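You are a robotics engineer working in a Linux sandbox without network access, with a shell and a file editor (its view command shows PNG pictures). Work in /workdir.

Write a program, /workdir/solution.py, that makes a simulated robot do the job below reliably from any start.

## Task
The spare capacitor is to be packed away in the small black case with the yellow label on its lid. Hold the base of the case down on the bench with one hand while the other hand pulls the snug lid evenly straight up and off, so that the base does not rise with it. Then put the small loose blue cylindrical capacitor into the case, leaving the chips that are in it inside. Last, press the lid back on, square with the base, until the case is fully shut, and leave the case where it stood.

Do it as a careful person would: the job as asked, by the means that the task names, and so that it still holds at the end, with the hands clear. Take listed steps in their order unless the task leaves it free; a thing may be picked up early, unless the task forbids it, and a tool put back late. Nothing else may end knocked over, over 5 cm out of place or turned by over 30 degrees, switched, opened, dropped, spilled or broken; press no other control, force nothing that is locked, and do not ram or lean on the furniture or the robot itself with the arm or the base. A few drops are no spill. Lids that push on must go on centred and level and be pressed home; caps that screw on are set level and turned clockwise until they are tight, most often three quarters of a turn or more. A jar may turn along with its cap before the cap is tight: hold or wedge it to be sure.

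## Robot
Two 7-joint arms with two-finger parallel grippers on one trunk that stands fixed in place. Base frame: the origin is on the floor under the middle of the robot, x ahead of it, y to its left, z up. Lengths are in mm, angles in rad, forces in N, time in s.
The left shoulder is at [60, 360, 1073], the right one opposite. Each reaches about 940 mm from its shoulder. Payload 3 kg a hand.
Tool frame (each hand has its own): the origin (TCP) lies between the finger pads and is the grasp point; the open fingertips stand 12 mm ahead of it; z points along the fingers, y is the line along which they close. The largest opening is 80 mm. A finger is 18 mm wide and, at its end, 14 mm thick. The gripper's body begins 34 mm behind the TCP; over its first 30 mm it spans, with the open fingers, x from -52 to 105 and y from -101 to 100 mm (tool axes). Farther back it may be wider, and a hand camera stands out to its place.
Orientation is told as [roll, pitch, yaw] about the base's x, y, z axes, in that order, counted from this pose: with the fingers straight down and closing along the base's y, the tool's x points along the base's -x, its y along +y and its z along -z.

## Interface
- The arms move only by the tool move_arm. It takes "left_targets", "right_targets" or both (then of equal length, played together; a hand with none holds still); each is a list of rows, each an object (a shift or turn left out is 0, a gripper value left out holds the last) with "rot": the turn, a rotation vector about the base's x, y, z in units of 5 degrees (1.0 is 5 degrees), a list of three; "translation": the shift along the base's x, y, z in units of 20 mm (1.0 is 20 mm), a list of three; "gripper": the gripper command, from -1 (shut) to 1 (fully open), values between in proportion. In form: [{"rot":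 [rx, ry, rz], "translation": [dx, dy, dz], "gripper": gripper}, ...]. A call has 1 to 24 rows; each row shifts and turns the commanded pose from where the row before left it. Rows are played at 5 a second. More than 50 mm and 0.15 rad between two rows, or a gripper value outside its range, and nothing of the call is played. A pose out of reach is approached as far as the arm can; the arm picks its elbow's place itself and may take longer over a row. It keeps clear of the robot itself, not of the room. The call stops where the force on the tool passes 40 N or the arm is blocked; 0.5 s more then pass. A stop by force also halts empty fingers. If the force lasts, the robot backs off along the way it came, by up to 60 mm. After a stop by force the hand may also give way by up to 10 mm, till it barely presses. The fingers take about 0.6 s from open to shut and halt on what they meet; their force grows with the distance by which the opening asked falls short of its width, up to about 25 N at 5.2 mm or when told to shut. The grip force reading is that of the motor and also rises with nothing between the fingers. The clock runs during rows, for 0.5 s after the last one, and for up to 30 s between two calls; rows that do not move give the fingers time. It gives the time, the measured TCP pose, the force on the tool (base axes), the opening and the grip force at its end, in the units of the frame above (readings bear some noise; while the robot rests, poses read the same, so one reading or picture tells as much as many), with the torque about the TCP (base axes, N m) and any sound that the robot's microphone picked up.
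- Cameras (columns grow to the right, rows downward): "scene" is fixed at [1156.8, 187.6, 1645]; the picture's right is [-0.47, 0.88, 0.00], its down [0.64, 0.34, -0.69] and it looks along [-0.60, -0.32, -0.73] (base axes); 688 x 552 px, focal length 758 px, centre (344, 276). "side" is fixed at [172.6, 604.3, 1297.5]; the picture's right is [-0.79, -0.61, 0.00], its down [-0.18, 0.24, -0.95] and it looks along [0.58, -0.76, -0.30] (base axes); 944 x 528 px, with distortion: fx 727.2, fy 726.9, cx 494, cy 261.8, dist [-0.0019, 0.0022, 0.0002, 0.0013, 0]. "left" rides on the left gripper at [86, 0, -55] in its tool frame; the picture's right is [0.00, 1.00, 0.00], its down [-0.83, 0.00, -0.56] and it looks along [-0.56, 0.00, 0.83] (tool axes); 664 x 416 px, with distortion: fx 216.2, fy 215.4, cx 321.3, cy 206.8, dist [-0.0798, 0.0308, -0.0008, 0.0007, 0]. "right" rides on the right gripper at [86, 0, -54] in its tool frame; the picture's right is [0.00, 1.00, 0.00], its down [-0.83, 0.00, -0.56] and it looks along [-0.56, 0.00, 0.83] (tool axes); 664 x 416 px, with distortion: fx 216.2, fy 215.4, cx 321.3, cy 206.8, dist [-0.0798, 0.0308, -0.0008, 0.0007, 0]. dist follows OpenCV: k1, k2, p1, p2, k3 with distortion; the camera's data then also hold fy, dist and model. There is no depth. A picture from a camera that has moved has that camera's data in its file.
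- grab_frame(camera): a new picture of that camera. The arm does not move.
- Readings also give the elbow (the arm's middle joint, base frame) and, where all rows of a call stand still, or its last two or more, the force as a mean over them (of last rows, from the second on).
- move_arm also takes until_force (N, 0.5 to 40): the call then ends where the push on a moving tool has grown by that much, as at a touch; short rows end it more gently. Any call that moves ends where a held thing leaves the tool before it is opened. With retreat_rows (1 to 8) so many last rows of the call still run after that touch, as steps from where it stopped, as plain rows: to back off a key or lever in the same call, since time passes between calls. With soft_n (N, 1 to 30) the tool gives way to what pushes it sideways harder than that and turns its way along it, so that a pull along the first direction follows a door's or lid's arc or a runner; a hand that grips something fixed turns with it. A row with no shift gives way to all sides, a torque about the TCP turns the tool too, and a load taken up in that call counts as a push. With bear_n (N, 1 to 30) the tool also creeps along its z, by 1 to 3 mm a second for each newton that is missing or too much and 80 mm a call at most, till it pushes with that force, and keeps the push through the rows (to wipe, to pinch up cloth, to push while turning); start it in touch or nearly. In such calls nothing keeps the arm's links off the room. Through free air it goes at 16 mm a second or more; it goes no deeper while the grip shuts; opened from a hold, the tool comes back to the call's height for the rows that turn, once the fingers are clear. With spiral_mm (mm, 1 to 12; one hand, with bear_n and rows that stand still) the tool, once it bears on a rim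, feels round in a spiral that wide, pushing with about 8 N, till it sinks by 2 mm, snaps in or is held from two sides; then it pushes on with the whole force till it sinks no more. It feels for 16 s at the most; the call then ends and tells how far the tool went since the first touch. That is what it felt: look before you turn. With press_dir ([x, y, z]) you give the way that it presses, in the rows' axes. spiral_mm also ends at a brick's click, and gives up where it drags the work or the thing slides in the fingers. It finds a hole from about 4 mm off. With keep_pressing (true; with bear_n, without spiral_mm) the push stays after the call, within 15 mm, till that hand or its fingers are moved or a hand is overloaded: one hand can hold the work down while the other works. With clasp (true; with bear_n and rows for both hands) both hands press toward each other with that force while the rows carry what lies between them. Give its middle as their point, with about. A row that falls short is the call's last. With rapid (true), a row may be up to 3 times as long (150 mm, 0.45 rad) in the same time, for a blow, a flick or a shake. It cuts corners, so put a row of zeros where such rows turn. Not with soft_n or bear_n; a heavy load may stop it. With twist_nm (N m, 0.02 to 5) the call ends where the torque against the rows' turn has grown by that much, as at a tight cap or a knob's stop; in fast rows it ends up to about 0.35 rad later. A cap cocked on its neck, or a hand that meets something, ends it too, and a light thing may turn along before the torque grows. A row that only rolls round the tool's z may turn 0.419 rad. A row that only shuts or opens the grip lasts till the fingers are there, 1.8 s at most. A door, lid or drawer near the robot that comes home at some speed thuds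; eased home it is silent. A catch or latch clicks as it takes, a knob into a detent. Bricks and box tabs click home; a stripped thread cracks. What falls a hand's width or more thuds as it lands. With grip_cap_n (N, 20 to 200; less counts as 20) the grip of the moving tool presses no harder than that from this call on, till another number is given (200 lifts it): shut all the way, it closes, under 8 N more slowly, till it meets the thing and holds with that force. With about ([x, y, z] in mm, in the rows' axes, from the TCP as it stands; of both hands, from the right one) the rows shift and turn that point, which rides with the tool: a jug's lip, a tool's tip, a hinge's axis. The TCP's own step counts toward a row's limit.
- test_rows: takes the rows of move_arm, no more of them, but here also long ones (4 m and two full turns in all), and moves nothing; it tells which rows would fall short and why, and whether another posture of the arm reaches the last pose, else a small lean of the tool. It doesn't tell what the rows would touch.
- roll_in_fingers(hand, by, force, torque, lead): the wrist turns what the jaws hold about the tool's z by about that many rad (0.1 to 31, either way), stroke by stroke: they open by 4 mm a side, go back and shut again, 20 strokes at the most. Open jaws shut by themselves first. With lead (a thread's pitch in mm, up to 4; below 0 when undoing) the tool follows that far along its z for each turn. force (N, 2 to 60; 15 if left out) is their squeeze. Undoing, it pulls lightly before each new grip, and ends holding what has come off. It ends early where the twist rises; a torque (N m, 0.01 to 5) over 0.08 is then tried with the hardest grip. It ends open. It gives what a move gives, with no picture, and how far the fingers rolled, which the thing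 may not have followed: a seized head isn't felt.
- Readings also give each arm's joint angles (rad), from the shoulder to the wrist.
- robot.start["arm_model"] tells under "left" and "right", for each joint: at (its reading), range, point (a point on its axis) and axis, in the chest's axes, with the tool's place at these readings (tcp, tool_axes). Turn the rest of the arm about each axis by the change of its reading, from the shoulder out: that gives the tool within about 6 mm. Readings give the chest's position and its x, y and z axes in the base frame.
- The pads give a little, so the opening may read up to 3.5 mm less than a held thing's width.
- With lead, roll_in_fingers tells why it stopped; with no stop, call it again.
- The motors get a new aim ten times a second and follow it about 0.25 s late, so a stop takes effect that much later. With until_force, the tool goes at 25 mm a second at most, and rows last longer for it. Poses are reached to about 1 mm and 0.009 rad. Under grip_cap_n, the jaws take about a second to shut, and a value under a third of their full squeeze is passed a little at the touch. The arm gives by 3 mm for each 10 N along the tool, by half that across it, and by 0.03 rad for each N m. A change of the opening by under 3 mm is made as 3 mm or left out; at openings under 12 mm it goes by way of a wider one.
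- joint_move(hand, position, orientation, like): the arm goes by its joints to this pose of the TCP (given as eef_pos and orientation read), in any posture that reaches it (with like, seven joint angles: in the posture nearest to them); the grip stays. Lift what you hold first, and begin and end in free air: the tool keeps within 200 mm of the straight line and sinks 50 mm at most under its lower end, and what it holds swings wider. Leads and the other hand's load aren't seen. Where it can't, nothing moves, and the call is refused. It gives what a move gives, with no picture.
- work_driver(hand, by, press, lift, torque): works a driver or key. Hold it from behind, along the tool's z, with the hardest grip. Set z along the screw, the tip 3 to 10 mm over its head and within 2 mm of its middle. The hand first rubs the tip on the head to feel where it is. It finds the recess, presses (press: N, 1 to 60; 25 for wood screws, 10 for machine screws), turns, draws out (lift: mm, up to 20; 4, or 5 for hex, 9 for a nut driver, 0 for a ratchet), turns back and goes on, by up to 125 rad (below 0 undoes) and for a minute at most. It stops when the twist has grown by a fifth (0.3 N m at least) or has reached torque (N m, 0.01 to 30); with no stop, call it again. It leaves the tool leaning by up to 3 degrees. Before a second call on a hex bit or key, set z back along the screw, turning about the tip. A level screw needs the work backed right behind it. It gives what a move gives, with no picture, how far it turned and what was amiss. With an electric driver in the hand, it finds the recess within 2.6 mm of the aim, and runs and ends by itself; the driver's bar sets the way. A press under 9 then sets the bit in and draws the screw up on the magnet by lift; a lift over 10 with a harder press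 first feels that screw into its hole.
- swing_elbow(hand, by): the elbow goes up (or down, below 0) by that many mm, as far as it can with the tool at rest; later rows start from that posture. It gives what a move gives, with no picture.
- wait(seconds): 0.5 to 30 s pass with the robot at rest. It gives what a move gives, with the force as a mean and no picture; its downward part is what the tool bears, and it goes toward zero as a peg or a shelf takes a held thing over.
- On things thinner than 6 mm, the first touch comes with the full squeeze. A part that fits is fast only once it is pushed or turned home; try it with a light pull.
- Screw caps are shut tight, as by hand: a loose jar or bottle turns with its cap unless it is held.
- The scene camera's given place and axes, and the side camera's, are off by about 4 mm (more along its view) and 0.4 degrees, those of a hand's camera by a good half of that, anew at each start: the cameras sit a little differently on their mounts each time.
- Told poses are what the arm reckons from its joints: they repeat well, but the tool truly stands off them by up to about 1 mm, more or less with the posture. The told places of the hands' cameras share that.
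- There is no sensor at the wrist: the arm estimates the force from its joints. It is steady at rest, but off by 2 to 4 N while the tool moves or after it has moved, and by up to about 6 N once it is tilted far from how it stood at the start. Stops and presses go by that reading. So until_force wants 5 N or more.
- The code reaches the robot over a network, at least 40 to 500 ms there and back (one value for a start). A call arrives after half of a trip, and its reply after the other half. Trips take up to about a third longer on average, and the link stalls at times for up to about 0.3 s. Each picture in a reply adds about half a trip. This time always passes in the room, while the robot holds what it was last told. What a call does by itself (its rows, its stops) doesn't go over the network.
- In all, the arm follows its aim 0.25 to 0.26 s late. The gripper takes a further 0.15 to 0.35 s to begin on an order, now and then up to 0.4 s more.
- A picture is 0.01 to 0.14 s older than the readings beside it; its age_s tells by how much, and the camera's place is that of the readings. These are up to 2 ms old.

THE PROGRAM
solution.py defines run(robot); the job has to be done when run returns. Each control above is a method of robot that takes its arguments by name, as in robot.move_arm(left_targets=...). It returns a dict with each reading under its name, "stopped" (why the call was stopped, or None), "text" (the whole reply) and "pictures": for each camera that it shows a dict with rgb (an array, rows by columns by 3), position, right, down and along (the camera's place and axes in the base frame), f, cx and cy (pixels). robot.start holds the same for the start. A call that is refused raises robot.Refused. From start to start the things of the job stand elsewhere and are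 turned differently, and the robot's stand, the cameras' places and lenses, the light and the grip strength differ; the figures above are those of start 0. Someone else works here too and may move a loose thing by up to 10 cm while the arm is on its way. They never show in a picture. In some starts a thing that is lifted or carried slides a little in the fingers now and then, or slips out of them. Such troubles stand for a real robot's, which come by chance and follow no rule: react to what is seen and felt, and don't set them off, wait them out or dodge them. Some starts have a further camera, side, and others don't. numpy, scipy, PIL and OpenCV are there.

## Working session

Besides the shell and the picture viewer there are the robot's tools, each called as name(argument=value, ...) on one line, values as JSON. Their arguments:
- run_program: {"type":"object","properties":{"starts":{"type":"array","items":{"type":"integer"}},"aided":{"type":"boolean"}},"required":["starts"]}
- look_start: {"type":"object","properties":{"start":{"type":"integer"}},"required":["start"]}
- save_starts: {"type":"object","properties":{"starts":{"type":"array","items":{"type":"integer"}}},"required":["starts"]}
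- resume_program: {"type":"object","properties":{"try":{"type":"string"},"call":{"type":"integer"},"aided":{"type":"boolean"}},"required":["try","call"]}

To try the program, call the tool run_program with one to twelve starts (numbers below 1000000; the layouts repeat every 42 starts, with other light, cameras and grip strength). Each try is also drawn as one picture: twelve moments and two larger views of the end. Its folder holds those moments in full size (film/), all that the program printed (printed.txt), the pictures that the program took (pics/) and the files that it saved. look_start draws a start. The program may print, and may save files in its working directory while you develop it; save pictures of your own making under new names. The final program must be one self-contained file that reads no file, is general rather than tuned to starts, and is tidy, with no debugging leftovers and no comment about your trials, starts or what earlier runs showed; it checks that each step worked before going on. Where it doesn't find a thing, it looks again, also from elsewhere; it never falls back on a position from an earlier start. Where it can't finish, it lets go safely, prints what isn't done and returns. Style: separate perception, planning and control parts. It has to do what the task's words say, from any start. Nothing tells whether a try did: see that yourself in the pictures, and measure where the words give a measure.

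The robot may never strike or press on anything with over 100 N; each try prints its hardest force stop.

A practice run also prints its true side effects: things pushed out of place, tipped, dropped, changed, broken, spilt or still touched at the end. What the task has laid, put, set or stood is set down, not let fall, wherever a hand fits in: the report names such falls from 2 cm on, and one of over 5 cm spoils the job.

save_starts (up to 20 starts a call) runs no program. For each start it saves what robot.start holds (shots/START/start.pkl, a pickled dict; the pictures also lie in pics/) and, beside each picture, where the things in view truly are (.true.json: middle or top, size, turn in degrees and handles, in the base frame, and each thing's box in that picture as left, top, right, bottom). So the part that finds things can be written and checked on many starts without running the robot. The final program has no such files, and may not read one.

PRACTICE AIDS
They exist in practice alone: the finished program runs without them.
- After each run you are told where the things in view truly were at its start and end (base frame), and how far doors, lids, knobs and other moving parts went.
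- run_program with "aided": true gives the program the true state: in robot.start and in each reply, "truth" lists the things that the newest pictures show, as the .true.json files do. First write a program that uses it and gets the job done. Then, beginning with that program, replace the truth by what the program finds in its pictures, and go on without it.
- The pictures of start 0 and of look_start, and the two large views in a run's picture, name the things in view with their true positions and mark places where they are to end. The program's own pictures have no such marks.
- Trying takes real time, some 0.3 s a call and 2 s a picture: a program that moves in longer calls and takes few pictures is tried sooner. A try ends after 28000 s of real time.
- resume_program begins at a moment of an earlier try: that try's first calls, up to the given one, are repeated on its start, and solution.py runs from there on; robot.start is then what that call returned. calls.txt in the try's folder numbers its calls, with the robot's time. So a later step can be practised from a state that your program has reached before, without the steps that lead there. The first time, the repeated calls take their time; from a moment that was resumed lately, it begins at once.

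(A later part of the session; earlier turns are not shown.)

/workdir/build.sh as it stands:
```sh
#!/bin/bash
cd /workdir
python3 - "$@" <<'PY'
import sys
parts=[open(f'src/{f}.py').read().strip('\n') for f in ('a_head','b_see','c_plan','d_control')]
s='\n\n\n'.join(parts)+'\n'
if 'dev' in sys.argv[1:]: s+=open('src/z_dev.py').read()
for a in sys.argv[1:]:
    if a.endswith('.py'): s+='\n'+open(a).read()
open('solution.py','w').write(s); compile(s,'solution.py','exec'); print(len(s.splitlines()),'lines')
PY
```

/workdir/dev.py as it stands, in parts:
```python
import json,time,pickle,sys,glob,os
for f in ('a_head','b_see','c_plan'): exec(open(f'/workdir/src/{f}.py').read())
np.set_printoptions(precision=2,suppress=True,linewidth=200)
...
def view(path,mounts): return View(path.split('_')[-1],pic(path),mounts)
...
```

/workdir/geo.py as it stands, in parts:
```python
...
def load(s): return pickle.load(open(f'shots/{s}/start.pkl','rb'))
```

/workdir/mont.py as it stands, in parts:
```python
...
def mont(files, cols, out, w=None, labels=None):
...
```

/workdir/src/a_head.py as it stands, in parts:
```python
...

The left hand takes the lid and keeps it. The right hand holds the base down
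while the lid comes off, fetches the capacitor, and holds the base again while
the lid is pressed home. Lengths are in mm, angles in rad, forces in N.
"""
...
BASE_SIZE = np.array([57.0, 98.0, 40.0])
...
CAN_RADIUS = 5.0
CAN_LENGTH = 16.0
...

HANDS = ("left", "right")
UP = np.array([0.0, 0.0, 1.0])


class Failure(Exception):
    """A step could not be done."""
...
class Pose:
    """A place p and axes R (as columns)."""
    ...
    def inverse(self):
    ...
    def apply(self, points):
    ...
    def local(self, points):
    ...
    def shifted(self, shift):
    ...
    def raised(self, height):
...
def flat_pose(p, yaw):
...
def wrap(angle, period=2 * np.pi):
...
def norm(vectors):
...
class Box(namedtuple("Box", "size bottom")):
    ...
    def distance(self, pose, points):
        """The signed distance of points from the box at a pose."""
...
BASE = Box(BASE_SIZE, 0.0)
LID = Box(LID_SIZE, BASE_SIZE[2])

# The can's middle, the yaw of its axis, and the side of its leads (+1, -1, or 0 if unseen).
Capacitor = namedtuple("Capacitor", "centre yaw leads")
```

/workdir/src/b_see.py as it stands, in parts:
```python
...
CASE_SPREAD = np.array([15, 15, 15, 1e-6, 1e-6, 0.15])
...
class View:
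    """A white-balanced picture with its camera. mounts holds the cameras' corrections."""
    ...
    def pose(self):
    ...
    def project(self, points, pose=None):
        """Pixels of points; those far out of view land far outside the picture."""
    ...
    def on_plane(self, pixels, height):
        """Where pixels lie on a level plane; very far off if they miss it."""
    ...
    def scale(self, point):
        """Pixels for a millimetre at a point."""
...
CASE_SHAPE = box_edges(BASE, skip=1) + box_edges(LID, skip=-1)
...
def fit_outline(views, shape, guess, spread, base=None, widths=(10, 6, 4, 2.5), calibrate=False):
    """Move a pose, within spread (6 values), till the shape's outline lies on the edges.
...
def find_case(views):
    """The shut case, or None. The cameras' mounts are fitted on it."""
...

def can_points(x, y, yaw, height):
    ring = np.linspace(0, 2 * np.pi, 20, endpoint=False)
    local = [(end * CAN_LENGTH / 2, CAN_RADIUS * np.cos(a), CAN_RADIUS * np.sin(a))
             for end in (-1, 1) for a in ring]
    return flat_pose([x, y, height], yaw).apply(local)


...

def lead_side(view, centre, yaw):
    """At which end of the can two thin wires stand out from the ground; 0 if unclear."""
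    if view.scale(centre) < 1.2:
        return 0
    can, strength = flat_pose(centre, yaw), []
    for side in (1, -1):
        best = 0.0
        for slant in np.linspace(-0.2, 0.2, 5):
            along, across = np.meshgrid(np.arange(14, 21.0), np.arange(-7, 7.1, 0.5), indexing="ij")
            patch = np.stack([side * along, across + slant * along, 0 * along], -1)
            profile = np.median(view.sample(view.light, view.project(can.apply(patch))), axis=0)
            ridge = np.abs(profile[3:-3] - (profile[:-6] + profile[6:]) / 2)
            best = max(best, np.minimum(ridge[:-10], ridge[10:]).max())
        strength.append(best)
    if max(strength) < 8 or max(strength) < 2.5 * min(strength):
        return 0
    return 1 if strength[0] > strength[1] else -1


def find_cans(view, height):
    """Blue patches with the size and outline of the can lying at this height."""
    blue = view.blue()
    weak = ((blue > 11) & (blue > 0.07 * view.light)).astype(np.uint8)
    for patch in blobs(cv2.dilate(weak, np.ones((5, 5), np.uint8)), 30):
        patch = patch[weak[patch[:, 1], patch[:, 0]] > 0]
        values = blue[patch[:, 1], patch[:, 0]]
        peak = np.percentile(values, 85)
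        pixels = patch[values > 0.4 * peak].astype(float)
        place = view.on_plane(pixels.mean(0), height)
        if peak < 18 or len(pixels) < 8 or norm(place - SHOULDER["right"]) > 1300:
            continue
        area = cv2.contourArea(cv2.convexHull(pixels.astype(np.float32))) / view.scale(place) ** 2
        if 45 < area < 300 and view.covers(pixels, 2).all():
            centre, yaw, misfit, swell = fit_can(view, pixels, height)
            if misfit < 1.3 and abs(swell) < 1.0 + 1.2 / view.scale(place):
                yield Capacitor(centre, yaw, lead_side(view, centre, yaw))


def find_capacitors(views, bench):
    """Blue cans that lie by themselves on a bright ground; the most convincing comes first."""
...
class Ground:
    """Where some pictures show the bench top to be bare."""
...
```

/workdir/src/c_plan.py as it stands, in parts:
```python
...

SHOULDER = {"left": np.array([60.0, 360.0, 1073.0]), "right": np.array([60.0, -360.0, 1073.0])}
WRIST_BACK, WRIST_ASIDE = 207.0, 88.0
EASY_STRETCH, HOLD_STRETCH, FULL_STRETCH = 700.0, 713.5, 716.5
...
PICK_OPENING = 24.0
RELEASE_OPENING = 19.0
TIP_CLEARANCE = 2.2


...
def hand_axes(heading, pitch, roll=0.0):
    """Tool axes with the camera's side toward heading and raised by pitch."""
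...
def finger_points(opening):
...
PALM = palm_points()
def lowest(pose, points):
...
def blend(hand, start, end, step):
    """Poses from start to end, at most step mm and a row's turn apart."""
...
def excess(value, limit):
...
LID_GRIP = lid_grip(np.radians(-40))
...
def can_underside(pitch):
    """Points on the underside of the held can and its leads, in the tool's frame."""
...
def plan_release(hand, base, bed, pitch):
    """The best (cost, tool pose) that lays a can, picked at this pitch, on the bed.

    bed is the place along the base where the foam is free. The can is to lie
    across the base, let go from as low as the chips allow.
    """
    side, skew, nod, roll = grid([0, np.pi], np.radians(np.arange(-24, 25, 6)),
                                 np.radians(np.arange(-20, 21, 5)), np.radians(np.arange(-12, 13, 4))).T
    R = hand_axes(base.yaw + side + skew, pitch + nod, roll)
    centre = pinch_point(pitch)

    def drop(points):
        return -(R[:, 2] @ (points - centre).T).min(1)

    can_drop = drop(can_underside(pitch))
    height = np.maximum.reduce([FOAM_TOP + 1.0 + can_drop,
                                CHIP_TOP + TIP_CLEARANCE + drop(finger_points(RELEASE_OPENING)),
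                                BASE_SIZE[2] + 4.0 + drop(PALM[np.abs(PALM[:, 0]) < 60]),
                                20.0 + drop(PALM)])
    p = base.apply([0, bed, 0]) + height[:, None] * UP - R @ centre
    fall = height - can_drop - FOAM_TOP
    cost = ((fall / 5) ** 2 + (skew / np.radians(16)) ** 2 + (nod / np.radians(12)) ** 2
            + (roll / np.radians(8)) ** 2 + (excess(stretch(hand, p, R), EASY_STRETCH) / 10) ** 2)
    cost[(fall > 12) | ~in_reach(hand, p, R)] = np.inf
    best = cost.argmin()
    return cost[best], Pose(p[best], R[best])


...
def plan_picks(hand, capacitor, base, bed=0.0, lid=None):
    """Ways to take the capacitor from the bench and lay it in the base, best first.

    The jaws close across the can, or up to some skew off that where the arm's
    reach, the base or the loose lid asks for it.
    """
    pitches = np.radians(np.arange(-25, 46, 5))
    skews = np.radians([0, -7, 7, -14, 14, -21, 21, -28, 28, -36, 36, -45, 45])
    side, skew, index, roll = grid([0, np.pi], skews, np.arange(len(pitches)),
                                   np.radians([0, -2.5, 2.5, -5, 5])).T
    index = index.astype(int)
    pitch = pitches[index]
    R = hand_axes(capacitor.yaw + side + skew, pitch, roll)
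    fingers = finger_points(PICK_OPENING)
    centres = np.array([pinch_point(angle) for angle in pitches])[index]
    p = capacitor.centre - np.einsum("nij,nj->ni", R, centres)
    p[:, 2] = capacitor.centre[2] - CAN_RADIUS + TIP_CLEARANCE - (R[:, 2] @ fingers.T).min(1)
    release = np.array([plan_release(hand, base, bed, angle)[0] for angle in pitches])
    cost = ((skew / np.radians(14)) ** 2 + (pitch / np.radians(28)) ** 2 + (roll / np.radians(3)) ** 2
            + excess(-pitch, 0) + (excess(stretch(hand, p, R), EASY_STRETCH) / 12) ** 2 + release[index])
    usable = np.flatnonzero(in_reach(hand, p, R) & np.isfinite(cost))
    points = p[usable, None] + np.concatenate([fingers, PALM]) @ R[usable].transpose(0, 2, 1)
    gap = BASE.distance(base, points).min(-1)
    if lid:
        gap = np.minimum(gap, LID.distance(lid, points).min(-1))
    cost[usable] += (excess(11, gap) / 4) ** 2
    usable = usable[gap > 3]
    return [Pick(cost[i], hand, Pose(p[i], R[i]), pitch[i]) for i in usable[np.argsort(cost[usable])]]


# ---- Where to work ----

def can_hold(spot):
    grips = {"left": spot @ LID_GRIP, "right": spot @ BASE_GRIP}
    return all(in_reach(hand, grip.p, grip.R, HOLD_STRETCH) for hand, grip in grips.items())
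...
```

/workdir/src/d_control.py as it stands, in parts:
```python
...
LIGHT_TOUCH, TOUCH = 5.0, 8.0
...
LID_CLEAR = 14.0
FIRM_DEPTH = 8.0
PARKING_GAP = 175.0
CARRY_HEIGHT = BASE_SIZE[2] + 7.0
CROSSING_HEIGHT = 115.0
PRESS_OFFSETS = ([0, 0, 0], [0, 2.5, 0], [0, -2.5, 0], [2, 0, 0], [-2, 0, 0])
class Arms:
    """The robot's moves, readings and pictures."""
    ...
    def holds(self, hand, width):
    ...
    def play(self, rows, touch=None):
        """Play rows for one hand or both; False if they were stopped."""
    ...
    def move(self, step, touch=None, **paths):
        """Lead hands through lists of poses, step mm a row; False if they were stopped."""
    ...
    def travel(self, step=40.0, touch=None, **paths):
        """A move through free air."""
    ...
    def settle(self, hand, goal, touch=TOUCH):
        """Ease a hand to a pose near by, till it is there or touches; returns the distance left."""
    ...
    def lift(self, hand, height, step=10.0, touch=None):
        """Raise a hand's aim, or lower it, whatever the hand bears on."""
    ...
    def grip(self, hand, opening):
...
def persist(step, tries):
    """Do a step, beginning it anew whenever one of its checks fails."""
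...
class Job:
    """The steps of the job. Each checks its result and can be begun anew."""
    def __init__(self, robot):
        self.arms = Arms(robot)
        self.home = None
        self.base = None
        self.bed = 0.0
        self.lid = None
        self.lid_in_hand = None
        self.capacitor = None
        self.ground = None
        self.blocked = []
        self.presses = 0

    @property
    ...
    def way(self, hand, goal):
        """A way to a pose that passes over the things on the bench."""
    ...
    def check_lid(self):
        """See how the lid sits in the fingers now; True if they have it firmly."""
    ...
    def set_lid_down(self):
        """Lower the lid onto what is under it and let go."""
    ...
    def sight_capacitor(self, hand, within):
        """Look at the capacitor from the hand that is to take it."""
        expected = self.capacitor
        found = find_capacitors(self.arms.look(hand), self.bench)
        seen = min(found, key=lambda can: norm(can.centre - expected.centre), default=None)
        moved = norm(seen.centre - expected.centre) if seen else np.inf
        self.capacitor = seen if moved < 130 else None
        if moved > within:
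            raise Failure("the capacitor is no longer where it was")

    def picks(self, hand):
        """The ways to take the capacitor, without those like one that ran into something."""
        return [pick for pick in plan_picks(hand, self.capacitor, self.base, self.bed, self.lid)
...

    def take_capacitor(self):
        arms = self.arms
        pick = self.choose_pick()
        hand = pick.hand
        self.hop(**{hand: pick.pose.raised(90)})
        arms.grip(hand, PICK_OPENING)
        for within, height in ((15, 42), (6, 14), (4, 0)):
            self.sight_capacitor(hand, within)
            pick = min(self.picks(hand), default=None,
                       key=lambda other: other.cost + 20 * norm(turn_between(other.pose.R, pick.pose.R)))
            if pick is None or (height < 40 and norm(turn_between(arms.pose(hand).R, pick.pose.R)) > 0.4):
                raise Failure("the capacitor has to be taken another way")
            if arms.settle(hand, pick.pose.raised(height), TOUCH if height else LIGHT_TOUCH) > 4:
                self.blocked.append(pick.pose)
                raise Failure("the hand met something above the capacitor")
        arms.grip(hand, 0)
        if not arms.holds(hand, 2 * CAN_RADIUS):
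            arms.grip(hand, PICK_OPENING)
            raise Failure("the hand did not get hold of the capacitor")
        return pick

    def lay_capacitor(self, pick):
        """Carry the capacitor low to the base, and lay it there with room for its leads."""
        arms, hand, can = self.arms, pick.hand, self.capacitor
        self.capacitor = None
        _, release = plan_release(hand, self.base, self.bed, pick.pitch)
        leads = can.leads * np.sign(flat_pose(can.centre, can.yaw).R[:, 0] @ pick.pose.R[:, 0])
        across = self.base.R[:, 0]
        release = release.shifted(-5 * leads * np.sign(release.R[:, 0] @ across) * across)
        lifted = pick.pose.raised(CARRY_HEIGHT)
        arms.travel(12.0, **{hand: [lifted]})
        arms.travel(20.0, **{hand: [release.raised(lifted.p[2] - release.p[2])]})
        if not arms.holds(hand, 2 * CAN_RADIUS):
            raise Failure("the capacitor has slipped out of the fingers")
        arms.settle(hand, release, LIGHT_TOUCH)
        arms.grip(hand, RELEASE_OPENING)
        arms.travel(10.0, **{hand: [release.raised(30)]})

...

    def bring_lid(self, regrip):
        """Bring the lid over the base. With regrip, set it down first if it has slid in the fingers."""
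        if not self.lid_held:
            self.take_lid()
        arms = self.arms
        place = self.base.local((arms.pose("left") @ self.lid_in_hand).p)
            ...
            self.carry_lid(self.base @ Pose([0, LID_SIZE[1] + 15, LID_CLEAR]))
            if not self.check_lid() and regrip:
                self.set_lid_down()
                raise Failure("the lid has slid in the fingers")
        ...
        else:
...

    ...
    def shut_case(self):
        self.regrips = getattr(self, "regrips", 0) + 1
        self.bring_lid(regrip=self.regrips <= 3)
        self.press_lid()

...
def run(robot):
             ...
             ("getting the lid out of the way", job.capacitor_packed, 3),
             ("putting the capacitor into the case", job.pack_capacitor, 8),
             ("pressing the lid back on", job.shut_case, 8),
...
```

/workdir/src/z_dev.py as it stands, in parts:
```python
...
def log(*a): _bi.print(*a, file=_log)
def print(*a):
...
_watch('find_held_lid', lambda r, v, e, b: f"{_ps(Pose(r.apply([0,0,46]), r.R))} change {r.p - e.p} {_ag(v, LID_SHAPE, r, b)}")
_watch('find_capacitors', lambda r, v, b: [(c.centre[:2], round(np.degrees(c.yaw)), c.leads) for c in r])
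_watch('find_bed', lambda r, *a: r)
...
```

```bash
cd /workdir && cat > exp6.py <<'EOF'
def _run(robot):
    arms = Arms.__new__(Arms); arms.robot = robot; arms.reading = robot.start; arms.cameras=['right']; arms.mounts={}; arms.sounds=''
    def rel():
        r = robot.grab_frame(camera='right')
        for t in r.get('truth') or []:
            if 'capacitor' in t['name']:
                log('   rel', arms.pose('right').local(np.array(t['centre'], float)), t.get('yaw'), t.get('tilt'))
    rel()
    arms.lift('right', 47, 12.0); rel()
    for k in range(3):
        arms.play({'right': [{}] * 10}); rel()
    for k in range(12):
        ok = arms.move(2.0, right=[arms.pose('right').shifted([0, 6, 0])]); rel()
        if not ok: break
EOF
./build.sh dev exp6.py; python3 -c "
from mont import mont
mont(['runs/011_start9/pics/%s_right.png'%n for n in ('075','077','080')],2,'v/a.png')"
```

```text
1489 lines
```

resume_program(try="010_start9", call=61, aided=true)

```text
start 9: the program ran to its end; ended at 108 s after 33 calls; force stops 0; side effects: esd case/cap is still touched; capacitor is still touched; picture: runs/012_start9/film.png
truly, at the start (base frame, mm): black chip case middle [778.0, 49.0, 870.0], turned 0.0 degrees; spare capacitor middle [764.0, -240.0, 855.0], turned -32.0 degrees; chip case lid middle [779.0, 49.0, 896.0], turned 0.0 degrees
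truly, at the end (base frame, mm): black chip case middle [780.0, 49.0, 870.0], turned 0.0 degrees; spare capacitor middle [769.0, -225.0, 903.0], turned -3.0 degrees; chip case lid middle [778.0, 224.0, 876.0], turned 0.0 degrees; spare chip middle [780.0, 70.0, 880.0], turned -4.0 degrees; pliers middle [963.0, 292.0, 858.0], turned -70.0 degrees; spare chip middle [779.0, 28.0, 880.0], turned 5.0 degrees; new relay middle [986.0, -203.0, 863.0], turned -96.0 degrees; old relay middle [994.0, -303.0, 861.0], turned 15.0 degrees; control board middle [1015.0, -181.0, 869.0], turned -96.0 degrees; old relay middle [1016.0, -301.0, 861.0], turned -135.0 degrees; iron cord middle [1026.0, 96.0, 856.0]; preheater dial middle [961.0, 444.0, 874.0], turned to 0.0 degrees (shut 0.0, open 240.0); cover flap middle [1072.0, -191.0, 880.0], turned to -0.0 degrees (shut 0.0, open 110.0); silicone work mat middle [1068.0, -262.0, 857.0], turned -90.0 degrees; lacquer brush middle [1048.0, -22.0, 854.0], turned 2.0 degrees; glass dish middle [1120.0, 295.0, 857.0], turned -90.0 degrees
truly, parts that move: preheater dial turns from 0 (shut) to 240 (open) degrees: 0 at the start, 0 to 0 on the way, 0 at the end; cover flap turns from 0 (shut) to 110 (open) degrees: -0 at the start, -0 to -0 on the way, -0 at the end
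```

View /workdir/v/a.png

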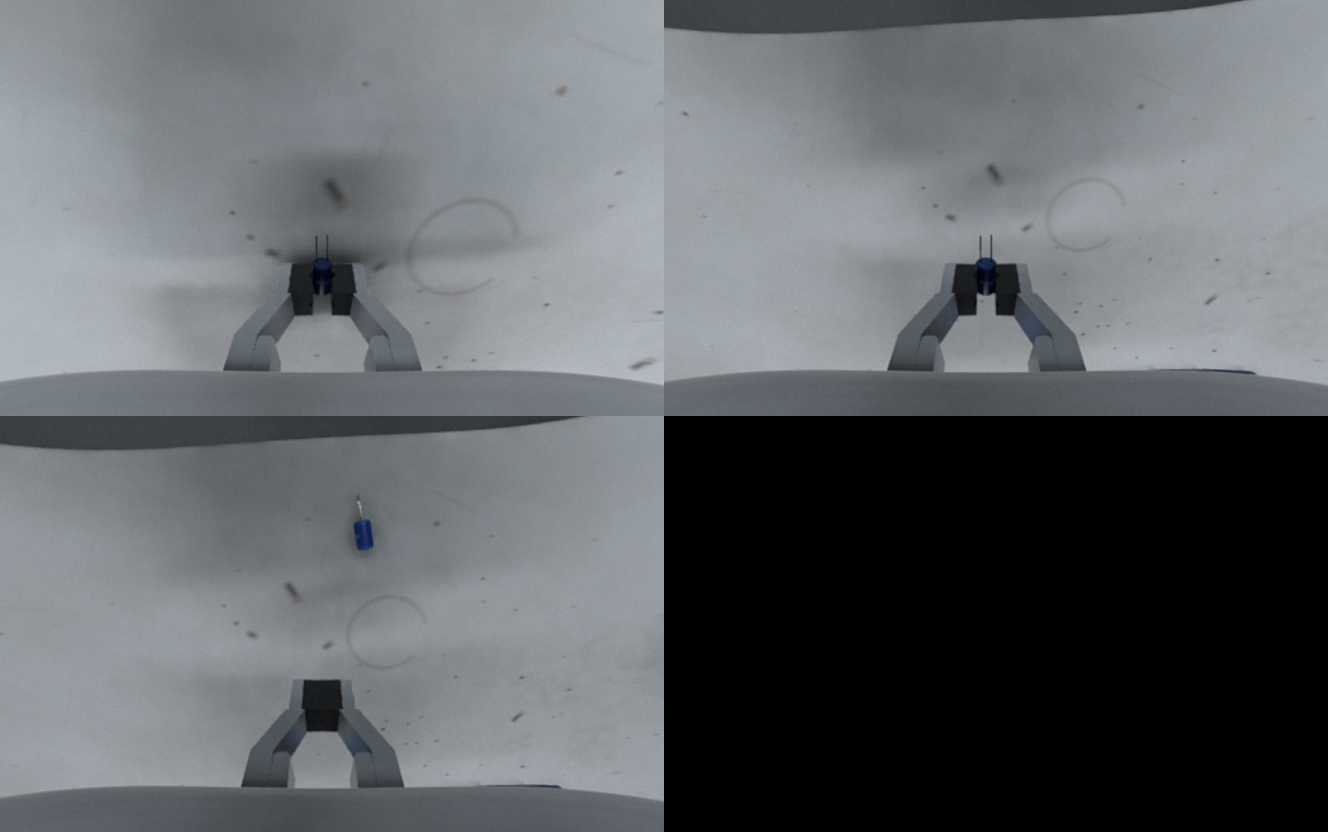

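```bash
cd /workdir && cat runs/012_start9/log.txt | cut -c1-200 | grep -v "T spare chip" | tail -30; cat > exp6.py <<'EOF'
def _run(robot):
    arms = Arms.__new__(Arms); arms.robot = robot; arms.reading = robot.start; arms.cameras=['right']; arms.mounts={}; arms.sounds=''
    def rel():
        r = robot.grab_frame(camera='right')
        for t in r.get('truth') or []:
            if 'capacitor' in t['name']:
                log('   rel', arms.pose('right').local(np.array(t['centre'], float)), t.get('yaw'), t.get('tilt'))
    p = arms.pose('right'); log(p.R, lowest(p, finger_points(24)))
    heading = np.arctan2(p.R[1, 0], p.R[0, 0])
    arms.move(2.0, right=[Pose(p.p + [0, 0, 2], hand_axes(heading, 0.0))])
    arms.lift('right', -10, 1.0, 5.0); log(lowest(arms.pose('right'), finger_points(24)))
    arms.lift('right', 0.5); log(lowest(arms.pose('right'), finger_points(24)))
    arms.grip('right', 0); rel()
    arms.lift('right', 47, 12.0); rel()
    for k in range(10):
        ok = arms.move(20.0, right=[arms.pose('right').shifted([0, 60 * (1, 1, -1, -1)[k % 4], 0])]); rel()
        if not ok: break
EOF
./build.sh dev exp6.py
```

```text
  #14 t94  | R [776.9, -279.1, 914.0] F[0.2, 1.4, 0.5] o8.5 g42.3
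        T spare capacitor [ 769. -279.  903.   -3.    9.]
   rel [ 4.8  -0.21 12.66] -3.0 9
  #16 t95  | R [775.9, -273.2, 913.9] F[-1.7, 0.4, -0.6] o8.5 g42.4
        T spare capacitor [ 768. -273.  903.   -3.    9.]
   rel [ 4.83 -0.11 12.57] -3.0 9
  #18 t97  | R [776.9, -266.7, 914.4] F[-1.8, 0.9, -0.4] o8.5 g42.3
        T spare capacitor [ 769. -266.  904.   -3.   10.]
   rel [ 4.98  0.39 12.09] -3.0 9
  #20 t98  | R [776.2, -260.6, 914.2] F[-0.1, 0.5, 0.4] o8.5 g42.0
        T spare capacitor [ 769. -260.  903.   -3.   10.]
   rel [ 4.1   0.32 12.68] -3.0 10
  #22 t100  | R [777.0, -255.7, 913.8] F[-0.3, 0.4, -0.5] o8.5 g42.2
        T spare capacitor [ 769. -255.  903.   -3.   10.]
   rel [ 4.98  0.39 12.5 ] -3.0 10
  #24 t102  | R [777.1, -249.1, 913.7] F[-1.8, 0.0, 0.7] o8.5 g42.0
        T spare capacitor [ 769. -249.  903.   -3.   10.]
   rel [ 5.07 -0.24 12.42] -3.0 10
  #26 t103  | R [776.5, -243.2, 914.0] F[-0.9, 0.4, -0.1] o8.5 g42.1
        T spare capacitor [ 769. -243.  903.   -3.   10.]
   rel [ 4.42 -0.11 12.56] -3.0 10
  #28 t105  | R [776.1, -236.6, 914.0] F[-0.8, 0.8, -0.8] o8.5 g41.9
        T spare capacitor [ 768. -236.  903.   -3.   10.]
   rel [ 4.05  0.33 12.46] -3.0 10
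  #30 t106  | R [776.3, -231.3, 914.2] F[0.1, -1.3, 0.7] o8.5 g41.8
        T spare capacitor [ 769. -231.  903.   -3.   10.]
   rel [ 4.18  0.02 12.7 ] -3.0 10
  #32 t108  | R [776.5, -225.4, 913.9] F[-1.0, 2.4, -0.4] o8.5 g42.4
        T spare capacitor [ 769. -225.  903.   -3.   10.]
   rel [ 4.46  0.1  12.46] -3.0 10
1492 lines
```

resume_program(try="010_start9", call=60, aided=true)

```text
start 9: the program ran to its end; ended at 87 s after 9 calls; force stops 0; side effects: esd case/cap is still touched; picture: runs/013_start9/film.png
truly, at the start (base frame, mm): black chip case middle [778.0, 49.0, 870.0], turned 0.0 degrees; spare capacitor middle [764.0, -240.0, 855.0], turned -32.0 degrees; chip case lid middle [779.0, 49.0, 896.0], turned 0.0 degrees
truly, at the end (base frame, mm): black chip case middle [780.0, 49.0, 870.0], turned 0.0 degrees; spare capacitor middle [755.0, -275.0, 855.0], turned 11.0 degrees; chip case lid middle [779.0, 225.0, 876.0], turned 0.0 degrees; spare chip middle [780.0, 70.0, 880.0], turned -4.0 degrees; pliers middle [963.0, 292.0, 858.0], turned -70.0 degrees; spare chip middle [779.0, 28.0, 880.0], turned 5.0 degrees; new relay middle [986.0, -203.0, 863.0], turned -96.0 degrees; old relay middle [994.0, -303.0, 861.0], turned 15.0 degrees; control board middle [1015.0, -181.0, 869.0], turned -96.0 degrees; old relay middle [1016.0, -301.0, 861.0], turned -135.0 degrees; iron cord middle [1026.0, 96.0, 856.0]; preheater dial middle [961.0, 444.0, 874.0], turned to 0.0 degrees (shut 0.0, open 240.0); cover flap middle [1072.0, -191.0, 880.0], turned to -0.0 degrees (shut 0.0, open 110.0); silicone work mat middle [1068.0, -262.0, 857.0], turned -90.0 degrees; lacquer brush middle [1048.0, -22.0, 854.0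], turned 2.0 degrees; red test clip middle [962.0, -528.0, 858.0], turned -90.0 degrees
truly, parts that move: cover flap turns from 0 (shut) to 110 (open) degrees: -0 at the start, -0 to -0 on the way, -0 at the end; preheater dial turns from 0 (shut) to 240 (open) degrees: 0 at the start, 0 to 0 on the way, 0 at the end
```

```bash
cd /workdir && cat runs/013_start9/log.txt | cut -c1-200 | grep -v "T spare chip"
```

```text
        T black chip case [780.  49. 870.   0.   0.]
        T spare capacitor [ 769. -296.  855.   -9.   11.]
        T chip case lid [778. 224. 876.   0.   0.]
[[-0.97  0.03 -0.26]
 [ 0.03  1.    0.01]
 [ 0.26 -0.   -0.97]] 852.2383998540129
  #1 t78  | R [776.4, -296.9, 869.1] F[-1.2, 1.0, 0.7] o24.4 g0.0
  #2 t81 lift | R [776.6, -296.5, 861.5] F[-0.8, 1.0, 1.7] o24.4 g0.1 STOP: stopped in row 11 (right hand): the force on the tool changed by as much as was asked; the commanded pose now lies on the ro
849.4200783141765
  #3 t82 lift | R [776.6, -296.6, 861.5] F[-1.0, 1.1, 1.7] o24.4 g0.1
849.3671507995643
  #4 t84 grip | R [776.6, -296.6, 861.5] F[-0.6, 1.0, 1.3] o8.8 g41.5
        T spare capacitor [ 769. -297.  856.   -3.   12.]
   rel [ 7.56 -0.74  5.52] -3.0 12
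  #6 t86 lift | R [776.4, -296.6, 909.4] F[-1.3, 1.2, 0.9] o8.8 g42.5
        T spare capacitor [ 768. -297.  904.   -3.   12.]
   rel [ 8.36 -0.77  5.42] -3.0 12
  #8 t87  | R [776.7, -236.9, 909.1] F[-0.8, -0.8, -0.3] o0.0 g29.4 STOP: stopped in row 4 (right hand): the held thing left the tool; the commanded pose is now the measured one
        T spare capacitor [ 755. -275.  855.   11.   34.]
   rel [ 19.92 -39.09  54.08] 11.0 34
```

```bash
cd /workdir && cat > exp6.py <<'EOF'
OPEN, HEIGHT = 7.5, 47
def _run(robot):
    arms = Arms.__new__(Arms); arms.robot = robot; arms.reading = robot.start; arms.cameras=['right']; arms.mounts={}; arms.sounds=''
    def truth():
        for cam in ('right', 'scene', 'side'):
            r = robot.grab_frame(camera=cam)
            for t in r.get('truth') or []:
                if 'capacitor' in t['name']: return t
    for n in range(4):
        t = truth(); c = np.array(t['centre'], float); yaw = np.radians(t['yaw'])
        if t['centre'][2] > 858: log('upright'); return
        c[:2] += 7.5 * np.array([np.cos(yaw), np.sin(yaw)])
        heading = np.pi + wrap(yaw, np.pi)
        arms.grip('right', 24)
        goal = Pose([c[0], c[1], 862.3], hand_axes(heading, 0.0))
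        arms.move(20.0, right=[arms.pose('right').raised(20), goal.raised(25)])
        arms.settle('right', goal, 5)
        arms.grip('right', OPEN)
        arms.lift('right', HEIGHT, 12.0)
        for k in range(8):
            here = arms.pose('right').p
            ok = arms.move(20.0, right=[arms.pose('right').shifted([0, 60 * (1, -1)[k % 2], 0])])
            if not ok: break
        arms.play({'right': [{}] * 10})
        log('RESULT', ok, here, arms.pose('right').p, truth())
        if ok: return
EOF
./build.sh dev exp6.py
```

```text
1501 lines
```

resume_program(try="010_start9", call=60, aided=true)

```text
start 9: the program ran to its end; ended at 100 s after 16 calls; force stops 0; side effects: esd case/cap is still touched; capacitor is still touched; picture: runs/014_start9/film.png
truly, at the start (base frame, mm): black chip case middle [778.0, 49.0, 870.0], turned 0.0 degrees; spare capacitor middle [764.0, -240.0, 855.0], turned -32.0 degrees; chip case lid middle [779.0, 49.0, 896.0], turned 0.0 degrees
truly, at the end (base frame, mm): black chip case middle [780.0, 49.0, 870.0], turned 0.0 degrees; spare capacitor middle [769.0, -296.0, 902.0], turned -9.0 degrees; chip case lid middle [779.0, 224.0, 876.0], turned 0.0 degrees; spare chip middle [780.0, 70.0, 880.0], turned -4.0 degrees; pliers middle [963.0, 292.0, 858.0], turned -70.0 degrees; spare chip middle [779.0, 28.0, 880.0], turned 5.0 degrees; old relay middle [994.0, -303.0, 861.0], turned 15.0 degrees; new relay middle [986.0, -203.0, 863.0], turned -96.0 degrees; old relay middle [1016.0, -301.0, 861.0], turned -135.0 degrees; new relay middle [1006.0, -205.0, 863.0], turned -96.0 degrees; control board middle [1015.0, -181.0, 869.0], turned -96.0 degrees; iron cord middle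 [1026.0, 96.0, 856.0]; preheater dial middle [961.0, 444.0, 874.0], turned to 0.0 degrees (shut 0.0, open 240.0); red test clip middle [962.0, -528.0, 858.0], turned -90.0 degrees; silicone work mat middle [1068.0, -262.0, 857.0], turned -90.0 degrees; cover flap middle [1072.0, -191.0, 880.0], turned to -0.0 degrees (shut 0.0, open 110.0)
truly, parts that move: preheater dial turns from 0 (shut) to 240 (open) degrees: 0 at the start, 0 to 0 on the way, 0 at the end; cover flap turns from 0 (shut) to 110 (open) degrees: -0 at the start, -0 to -0 on the way, -0 at the end
```

```bash
cd /workdir && cat runs/014_start9/log.txt | cut -c1-170 | grep -v "T spare chip"
```

```text
        T black chip case [780.  49. 870.   0.   0.]
        T spare capacitor [ 769. -296.  855.   -9.   11.]
        T chip case lid [778. 224. 876.   0.   0.]
  #2 t78 grip | R [776.8, -296.6, 866.1] F[-1.5, 1.4, -0.9] o24.4 g0.0
  #3 t80  | R [776.4, -297.4, 888.6] F[-1.2, -0.1, 0.2] o24.4 g0.1
  #4 t82 settle | R [776.2, -297.4, 861.8] F[1.1, -0.1, 3.1] o24.4 g0.1
  #5 t84 grip | R [776.2, -297.4, 861.8] F[1.2, -0.3, 3.0] o9.0 g27.8
        T spare capacitor [ 769. -296.  855.  -10.   13.]
  #6 t85 lift | R [776.3, -298.0, 908.9] F[-1.4, 1.5, -0.6] o9.0 g27.3
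        T spare capacitor [ 768. -297.  903.  -10.   13.]
  #7 t87  | R [775.9, -237.1, 908.6] F[-1.1, 0.2, 0.1] o8.8 g27.0
        T spare capacitor [ 768. -236.  901.   -9.   12.]
  #8 t88  | R [776.0, -297.9, 908.7] F[-0.1, 1.5, 1.3] o8.8 g26.1
        T spare capacitor [ 768. -297.  901.   -9.   12.]
  #9 t90  | R [776.2, -237.2, 908.3] F[-1.3, -0.2, 1.9] o8.8 g26.4
        T spare capacitor [ 768. -236.  901.   -9.   12.]
  #10 t91  | R [776.0, -297.8, 909.4] F[-2.4, 0.0, 0.2] o8.8 g26.6
        T spare capacitor [ 768. -297.  902.   -9.   12.]
  #11 t93  | R [776.1, -237.5, 908.3] F[-1.3, 0.0, 0.7] o8.8 g26.7
        T spare capacitor [ 768. -237.  901.   -9.   12.]
  #12 t94  | R [775.8, -297.4, 909.3] F[-0.1, 1.8, 1.9] o8.8 g26.4
        T spare capacitor [ 768. -296.  902.   -9.   12.]
  #13 t96  | R [776.2, -237.3, 908.6] F[0.1, -0.1, 0.4] o8.8 g26.4
        T spare capacitor [ 769. -236.  901.   -9.   12.]
  #14 t97  | R [776.6, -297.3, 908.9] F[-0.5, 0.1, 0.9] o8.8 g26.5
        T spare capacitor [ 769. -296.  902.   -9.   12.]
  #15 t100  | R [776.6, -297.1, 908.9] F[-0.5, 0.1, 0.9] o8.8 g26.4
RESULT True [ 776.2 -237.3  908.6] [ 776.6 -297.1  908.9] {'name': 'spare capacitor', 'centre': [769.0, -296.0, 902.0], 'size': [30.0, 10.0, 10.0], 'yaw': -9.0, 'tilt': 1
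```

```bash
cd /workdir && ls runs/010_start8/pics/*.png | head -60 | tr '\n' ' '
```

```text
runs/010_start8/pics/000_left.png runs/010_start8/pics/000_right.png runs/010_start8/pics/000_scene.png runs/010_start8/pics/000_side.png runs/010_start8/pics/001_scene.png runs/010_start8/pics/002_right.png runs/010_start8/pics/003_left.png runs/010_start8/pics/004_side.png runs/010_start8/pics/007_scene.png runs/010_start8/pics/008_right.png runs/010_start8/pics/009_left.png runs/010_start8/pics/010_side.png runs/010_start8/pics/018_left.png runs/010_start8/pics/019_right.png runs/010_start8/pics/042_scene.png runs/010_start8/pics/043_right.png runs/010_start8/pics/044_left.png runs/010_start8/pics/045_side.png runs/010_start8/pics/046_scene.png runs/010_start8/pics/047_right.png runs/010_start8/pics/048_left.png runs/010_start8/pics/049_side.png runs/010_start8/pics/053_right.png runs/010_start8/pics/056_right.png runs/010_start8/pics/058_right.png runs/010_start8/pics/069_scene.png runs/010_start8/pics/070_right.png runs/010_start8/pics/071_left.png runs/010_start8/pics/072_side.png runs/010_start8/pics/073_scene.png runs/010_start8/pics/074_right.png runs/010_start8/pics/075_left.png runs/010_start8/pics/076_side.png runs/010_start8/pics/087_left.png runs/010_start8/pics/092_scene.png runs/010_start8/pics/093_right.png runs/010_start8/pics/094_left.png runs/010_start8/pics/095_side.png runs/010_start8/pics/096_scene.png runs/010_start8/pics/097_right.png runs/010_start8/pics/098_left.png runs/010_start8/pics/099_side.png runs/010_start8/pics/107_left.png runs/010_start8/pics/112_scene.png runs/010_start8/pics/113_right.png runs/010_start8/pics/114_left.png runs/010_start8/pics/115_side.png runs/010_start8/pics/116_scene.png runs/010_start8/pics/117_right.png runs/010_start8/pics/118_left.png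 runs/010_start8/pics/119_side.png runs/010_start8/pics/126_left.png runs/010_start8/pics/131_scene.png runs/010_start8/pics/132_right.png runs/010_start8/pics/133_left.png runs/010_start8/pics/134_side.png runs/010_start8/pics/135_scene.png runs/010_start8/pics/136_right.png runs/010_start8/pics/137_left.png runs/010_start8/pics/138_side.png 
```

```bash
cd /workdir && cat > t6.py <<'EOF'
from dev import *
ims=[]
for n in ('073_scene','074_right','075_left','076_side','087_left'):
    v=view('runs/010_start8/pics/'+n,{})
    px=v.project(np.array([911,65,860.]))
    s=v.scale(np.array([911,65,860.])); h=int(max(40*s,15))
    im=cv2.copyMakeBorder(np.clip(v.rgb[...,::-1],0,255).astype(np.uint8),200,200,200,200,cv2.BORDER_CONSTANT)
    x,y=(px+200).astype(int); print(n,px,s)
    if 0<=px[0]<v.size[0] and 0<=px[1]<v.size[1]: ims.append(cv2.resize(im[y-h:y+h,x-h:x+h],(330,330),interpolation=cv2.INTER_CUBIC))
mont(ims,4,'v/a.png')
EOF
python3 t6.py
```

```text
073_scene [171.85 555.91] 1.145556470290702
074_right [469.44 205.01] 1.6012443037485875
075_left [391.25 256.03] 0.7216688739747797
076_side [761.82 425.23] 0.9847650403297955
087_left [322.17 265.09] 1.1339540160509853
```

View /workdir/v/a.png

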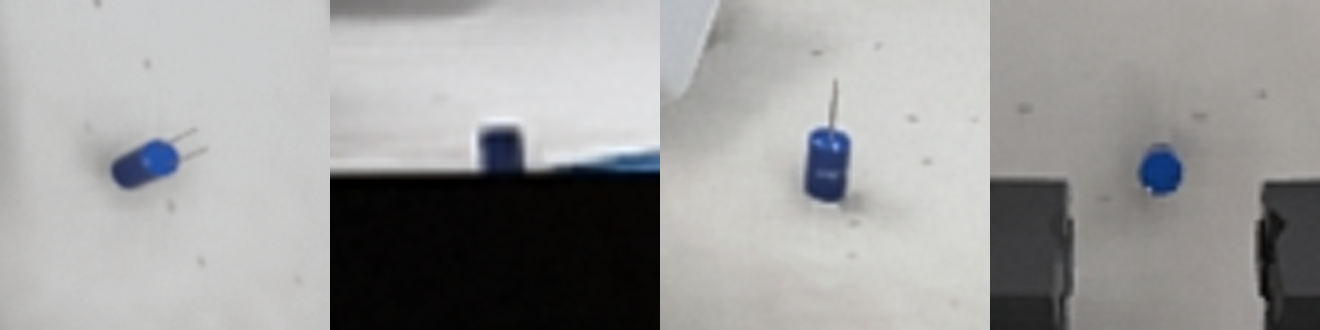

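```bash
cd /workdir && cp -r src src_v2 && python3 - <<'EOF'
import re
def sub(path, old, new, count=1):
    s=open(path).read(); assert s.count(old)>=1, old
    if count==1: assert s.count(old)==1, old
    open(path,'w').write(s.replace(old,new))
A,B,C,D=[f'src/{f}.py' for f in ('a_head','b_see','c_plan','d_control')]
sub(A,'''The left hand takes the lid and keeps it. The right hand holds the base down
while the lid comes off, fetches the capacitor, and holds the base again while
the lid is pressed home. Lengths are in mm, angles in rad, forces in N.''',
'''The right hand holds the base down while the left hand pulls the lid off. The
right hand then fetches the capacitor, and the left presses the lid home again.
Lengths are in mm, angles in rad, forces in N.''')
sub(A,'''HANDS = ("left", "right")
''','''HANDS = ("left", "right")
SHOULDER = {"left": np.array([60.0, 360.0, 1073.0]), "right": np.array([60.0, -360.0, 1073.0])}
''')
sub(C,'''SHOULDER = {"left": np.array([60.0, 360.0, 1073.0]), "right": np.array([60.0, -360.0, 1073.0])}
''','')
sub(A,'''# The can's middle, the yaw of its axis, and the side of its leads (+1, -1, or 0 if unseen).
Capacitor = namedtuple("Capacitor", "centre yaw leads")''',
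'''# The can's place (a radius above the bench), the yaw of its axis, the side of its
# leads (+1, -1, or 0 if unseen), and whether it stands on end.
Capacitor = namedtuple("Capacitor", "centre yaw leads upright")''')
s=open(B).read()
i=s.index('def can_points'); j=s.index('def lead_side')
s=s[:i]+'''def can_points(x, y, yaw, height, upright):
    ring = np.linspace(0, 2 * np.pi, 20, endpoint=False)
    local = np.array([(end * CAN_LENGTH / 2, CAN_RADIUS * np.cos(a), CAN_RADIUS * np.sin(a))
                      for end in (-1, 1) for a in ring])
    if upright:
        local = local[:, ::-1] + (CAN_LENGTH / 2 - CAN_RADIUS) * UP
    return flat_pose([x, y, height], yaw).apply(local)


def fit_can(view, pixels, height):
    """The can whose outline matches a blue patch, or None."""
    angles = np.linspace(0, 2 * np.pi, 24, endpoint=False)
    directions = np.stack([np.cos(angles), np.sin(angles)])
    seen = (pixels @ directions).max(0)
    start = view.on_plane((pixels.min(0) + pixels.max(0)) / 2, height)
    scale = view.scale(start)

    def fit(yaw, upright):
        def misfit(x):
            return (view.project(can_points(*x[:3], height, upright)) @ directions).max(0) + x[3] - seen

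        x = np.array([start[0], start[1], yaw, 0.0])
        for _ in range(8):
            error = misfit(x)
            slope = np.stack([(misfit(x + 0.02 * unit) - error) / 0.02 for unit in np.eye(4)], 1)
            x -= np.clip(np.linalg.solve(slope.T @ slope + np.diag([0.1, 0.1, 2.0, 0.1]), slope.T @ error),
                         [-3, -3, -0.4, -3], [3, 3, 0.4, 3])
        sized = abs(x[3]) < 1.2 + scale
        error = (np.sqrt(np.mean(misfit(x) ** 2)) + 0.4 * upright) / scale if sized else np.inf
        return error, Capacitor(np.array([x[0], x[1], height]), 0.0 if upright else x[2], 0, upright)

    fits = [fit(yaw, False) for yaw in np.arange(4) * np.pi / 4] + [fit(0.0, True)]
    error, can = min(fits, key=lambda pair: pair[0])
    return can if error < 1.3 else None


'''+s[j:]
open(B,'w').write(s)
sub(B,'''def lead_side(view, centre, yaw):
    """At which end of the can two thin wires stand out from the ground; 0 if unclear."""
    if view.scale(centre) < 1.2:
        return 0
    can, strength = flat_pose(centre, yaw), []
''','''def lead_side(view, can):
    """At which end of the can two thin wires stand out from the ground; 0 if unclear."""
    if can.upright or view.scale(can.centre) < 1.2:
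        return 0
    frame, strength = flat_pose(can.centre, can.yaw), []
''')
sub(B,'view.project(can.apply(patch))','view.project(frame.apply(patch))')
sub(B,'"""Blue patches with the size and outline of the can lying at this height."""','"""Blue patches within arm\'s length that have the size and outline of the can at this height."""')
sub(B,'''        if peak < 18 or len(pixels) < 8 or norm(place - SHOULDER["right"]) > 1300:''','''        if peak < 18 or len(pixels) < 8 or min(norm(place - SHOULDER[hand]) for hand in HANDS) > ARM_LENGTH:''')
sub(B,'''            centre, yaw, misfit, swell = fit_can(view, pixels, height)
            if misfit < 1.3 and abs(swell) < 1.0 + 1.2 / view.scale(place):
                yield Capacitor(centre, yaw, lead_side(view, centre, yaw))
''','''            can = fit_can(view, pixels, height)
            if can:
                yield can._replace(leads=lead_side(view, can))
''')
sub(A,'''UP = np.array''','''ARM_LENGTH = 950.0
UP = np.array''')
sub(C,'''RELEASE_OPENING = 19.0
TIP_CLEARANCE = 2.2
''','''PINCH_OPENING = 7.5
RELEASE_OPENING = 17.0
TIP_CLEARANCE = 0.5
CARRY_GAP = 7.0
''')
sub(C,'CHIP_TOP + TIP_CLEARANCE + drop','CHIP_TOP + 2.0 + drop')
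sub(C,'(pitch / np.radians(28)) ** 2','(pitch / np.radians(18)) ** 2')
sub(C,'''

# ---- Where to work ----
''','''

def plan_carry(pick, release, base, lid):
    """A way for the held can that stays low over the bench and rises only to pass the base or the lid."""
    points = np.concatenate([finger_points(RELEASE_OPENING), PALM, can_underside(pick.pitch)])
    poses = [pick.pose] + blend(pick.hand, pick.pose, release.raised(pick.pose.p[2] - release.p[2]), 18.0)
    placed = np.array([pose.apply(points) for pose in poses])
    floor = np.full(placed.shape[:2], base.p[2])
    for box, pose in ((BASE, base), (LID, lid)):
        if pose:
            near = (np.abs(pose.local(placed)[..., :2]) < box.size[:2] / 2 + 26).all(-1)
            floor[near] = np.maximum(floor[near], pose.apply(box.corners)[:, 2].max())
    lifts = np.maximum.accumulate((floor + CARRY_GAP - placed[..., 2]).max(1))
    return [pose.raised(lift) for pose, lift in zip(poses, lifts)]


# ---- Where to work ----
''')
sub(D,'''CARRY_HEIGHT = BASE_SIZE[2] + 7.0
''','')
sub(D,'''        self.capacitor = seen if moved < 130 else None
        if moved > within:
            raise Failure("the capacitor is no longer where it was")
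''','''        self.capacitor = seen if moved < 130 else None
        if moved > within:
            raise Failure("the capacitor is no longer where it was")
        if not seen.leads:
            self.capacitor = seen._replace(leads=expected.leads * np.sign(np.cos(seen.yaw - expected.yaw)))
''')
sub(D,'''    def take_capacitor(self):
''','''    def tip_capacitor(self, pick):
        """Tip the capacitor from its end onto its side with the inside of a finger."""
        arms, hand = self.arms, pick.hand
        around = pick.pose.raised(0.75 * CAN_LENGTH)
        push = min((side * around.R[:, 1] * [1, 1, 0] for side in (-1, 1)),
                   key=lambda way: excess(60, BASE.distance(self.base, around.p + 30 * way)) + way[1])
        self.capacitor = None
        arms.settle(hand, around, LIGHT_TOUCH)
        arms.move(1.5, LIGHT_TOUCH, **{hand: [around.shifted(19 * push)]})
        arms.lift(hand, 40)

    def take_capacitor(self):
''')
sub(D,'''                raise Failure("the capacitor has to be taken another way")
''','''                raise Failure("the capacitor has to be taken another way")
            if self.capacitor.upright and height < 40:
                self.tip_capacitor(pick)
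                raise Failure("the capacitor stood on end")
''')
sub(D,'''        arms.grip(hand, 0)
        if not arms.holds(hand, 2 * CAN_RADIUS):''','''        arms.grip(hand, PINCH_OPENING)
        if not arms.holds(hand, 2 * CAN_RADIUS):''')
sub(D,'''        lifted = pick.pose.raised(CARRY_HEIGHT)
        arms.travel(12.0, **{hand: [lifted]})
        arms.travel(20.0, **{hand: [release.raised(lifted.p[2] - release.p[2])]})
''','''        arms.travel(20.0, **{hand: plan_carry(pick, release, self.base, self.lid)})
''')
sub(D,'''        self.presses = 0
''','''        self.regrips = 0
        self.presses = 0
''')
sub(D,'''    def bring_lid(self, regrip):
        """Bring the lid over the base. With regrip, set it down first if it has slid in the fingers."""''','''    def bring_lid(self):
        """Bring the lid over the base; but set it down for a new grip if it has slid far in the fingers."""''')
sub(D,'''            if not self.check_lid() and regrip:
                self.set_lid_down()''','''            if not self.check_lid() and self.regrips < MOST_REGRIPS:
                self.regrips += 1
                self.set_lid_down()''')
sub(D,'''        self.regrips = getattr(self, "regrips", 0) + 1
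        self.bring_lid(regrip=self.regrips <= 3)
''','''        self.bring_lid()
''')
sub(D,'''FIRM_DEPTH = 8.0
''','''FIRM_DEPTH = 8.0
MOST_REGRIPS = 3
''')
sub(D,'job.pack_capacitor, 8','job.pack_capacitor, 12')
sub('src/z_dev.py',"round(np.degrees(c.yaw)), c.leads)","round(np.degrees(c.yaw)), 'UP' if c.upright else c.leads)")
EOF
cat > t6.py <<'EOF'
from dev import *
for n in ('073_scene','074_right','075_left','076_side','087_left'):
    v=view('runs/010_start8/pics/'+n,{})
    print(n, list(find_cans(v,855.)))
# all earlier run pictures: any upright?
import glob
n=u=0
for f in sorted(glob.glob('runs/009*/pics/*.png')+glob.glob('runs/010_start9/pics/*.png')):
    if f.endswith(('right.png','left.png','side.png','scene.png')):
        v=view(f[:-4],{})
        for c in find_capacitors([v],850.):
            n+=1
            if c.upright: u+=1; print(f,c.centre,round(v.scale(c.centre),2))
print(n,u)
EOF
time python3 t6.py
```

```text
073_scene []
074_right [Capacitor(centre=array([908.97,  66.95, 855.  ]), yaw=np.float64(0.3768525418426445), leads=1, upright=False)]
075_left [Capacitor(centre=array([918.02,  42.92, 855.  ]), yaw=np.float64(1.844422158096147), leads=0, upright=False)]
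076_side [Capacitor(centre=array([905.85,  76.49, 855.  ]), yaw=np.float64(1.9355278878964655), leads=0, upright=False)]
087_left [Capacitor(centre=array([910.17,  63.85, 855.  ]), yaw=0.0, leads=0, upright=True)]
158 0
real	0m25.984s
user	0m25.664s
sys	0m0.453s
```

```bash
cd /workdir && cat > exp7.py <<'EOF'
import json
def _load(path, mounts):
    d = json.load(open(path + '.json')); d['rgb'] = cv2.imread(path + '.png')[..., ::-1].copy()
    return View(path.split('_')[-1], d, mounts)
def _run(robot):
    job = Job(robot); arms = job.arms; arms.cameras = ['scene', 'right', 'left', 'side']
    P = '/workdir/runs/010_start8/pics/'
    views = [_load(P + n, arms.mounts) for n in ('001_scene','002_right','003_left','004_side','007_scene','008_right','009_left','010_side','018_left','019_right')]
    case = find_case(views[:4]); case = fit_outline(views, CASE_SHAPE, case.raised(850.2 - case.p[2]), CASE_SPREAD * [1, 1, .02, 1, 1, 1], calibrate=True)
    job.home = case; job.base = case.shifted([-16, 0, 0]); job.ground = Ground(views, 850.2)
    job.lid_in_hand = LID_GRIP.inverse()
    for name, step, tries in (('pack', job.pack_capacitor, 8), ('shut', job.shut_case, 8), ('leave', job.leave_case, 3)):
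        persist(step, tries)
    print('done')
EOF
./build.sh dev exp7.py
```

```text
1527 lines
```

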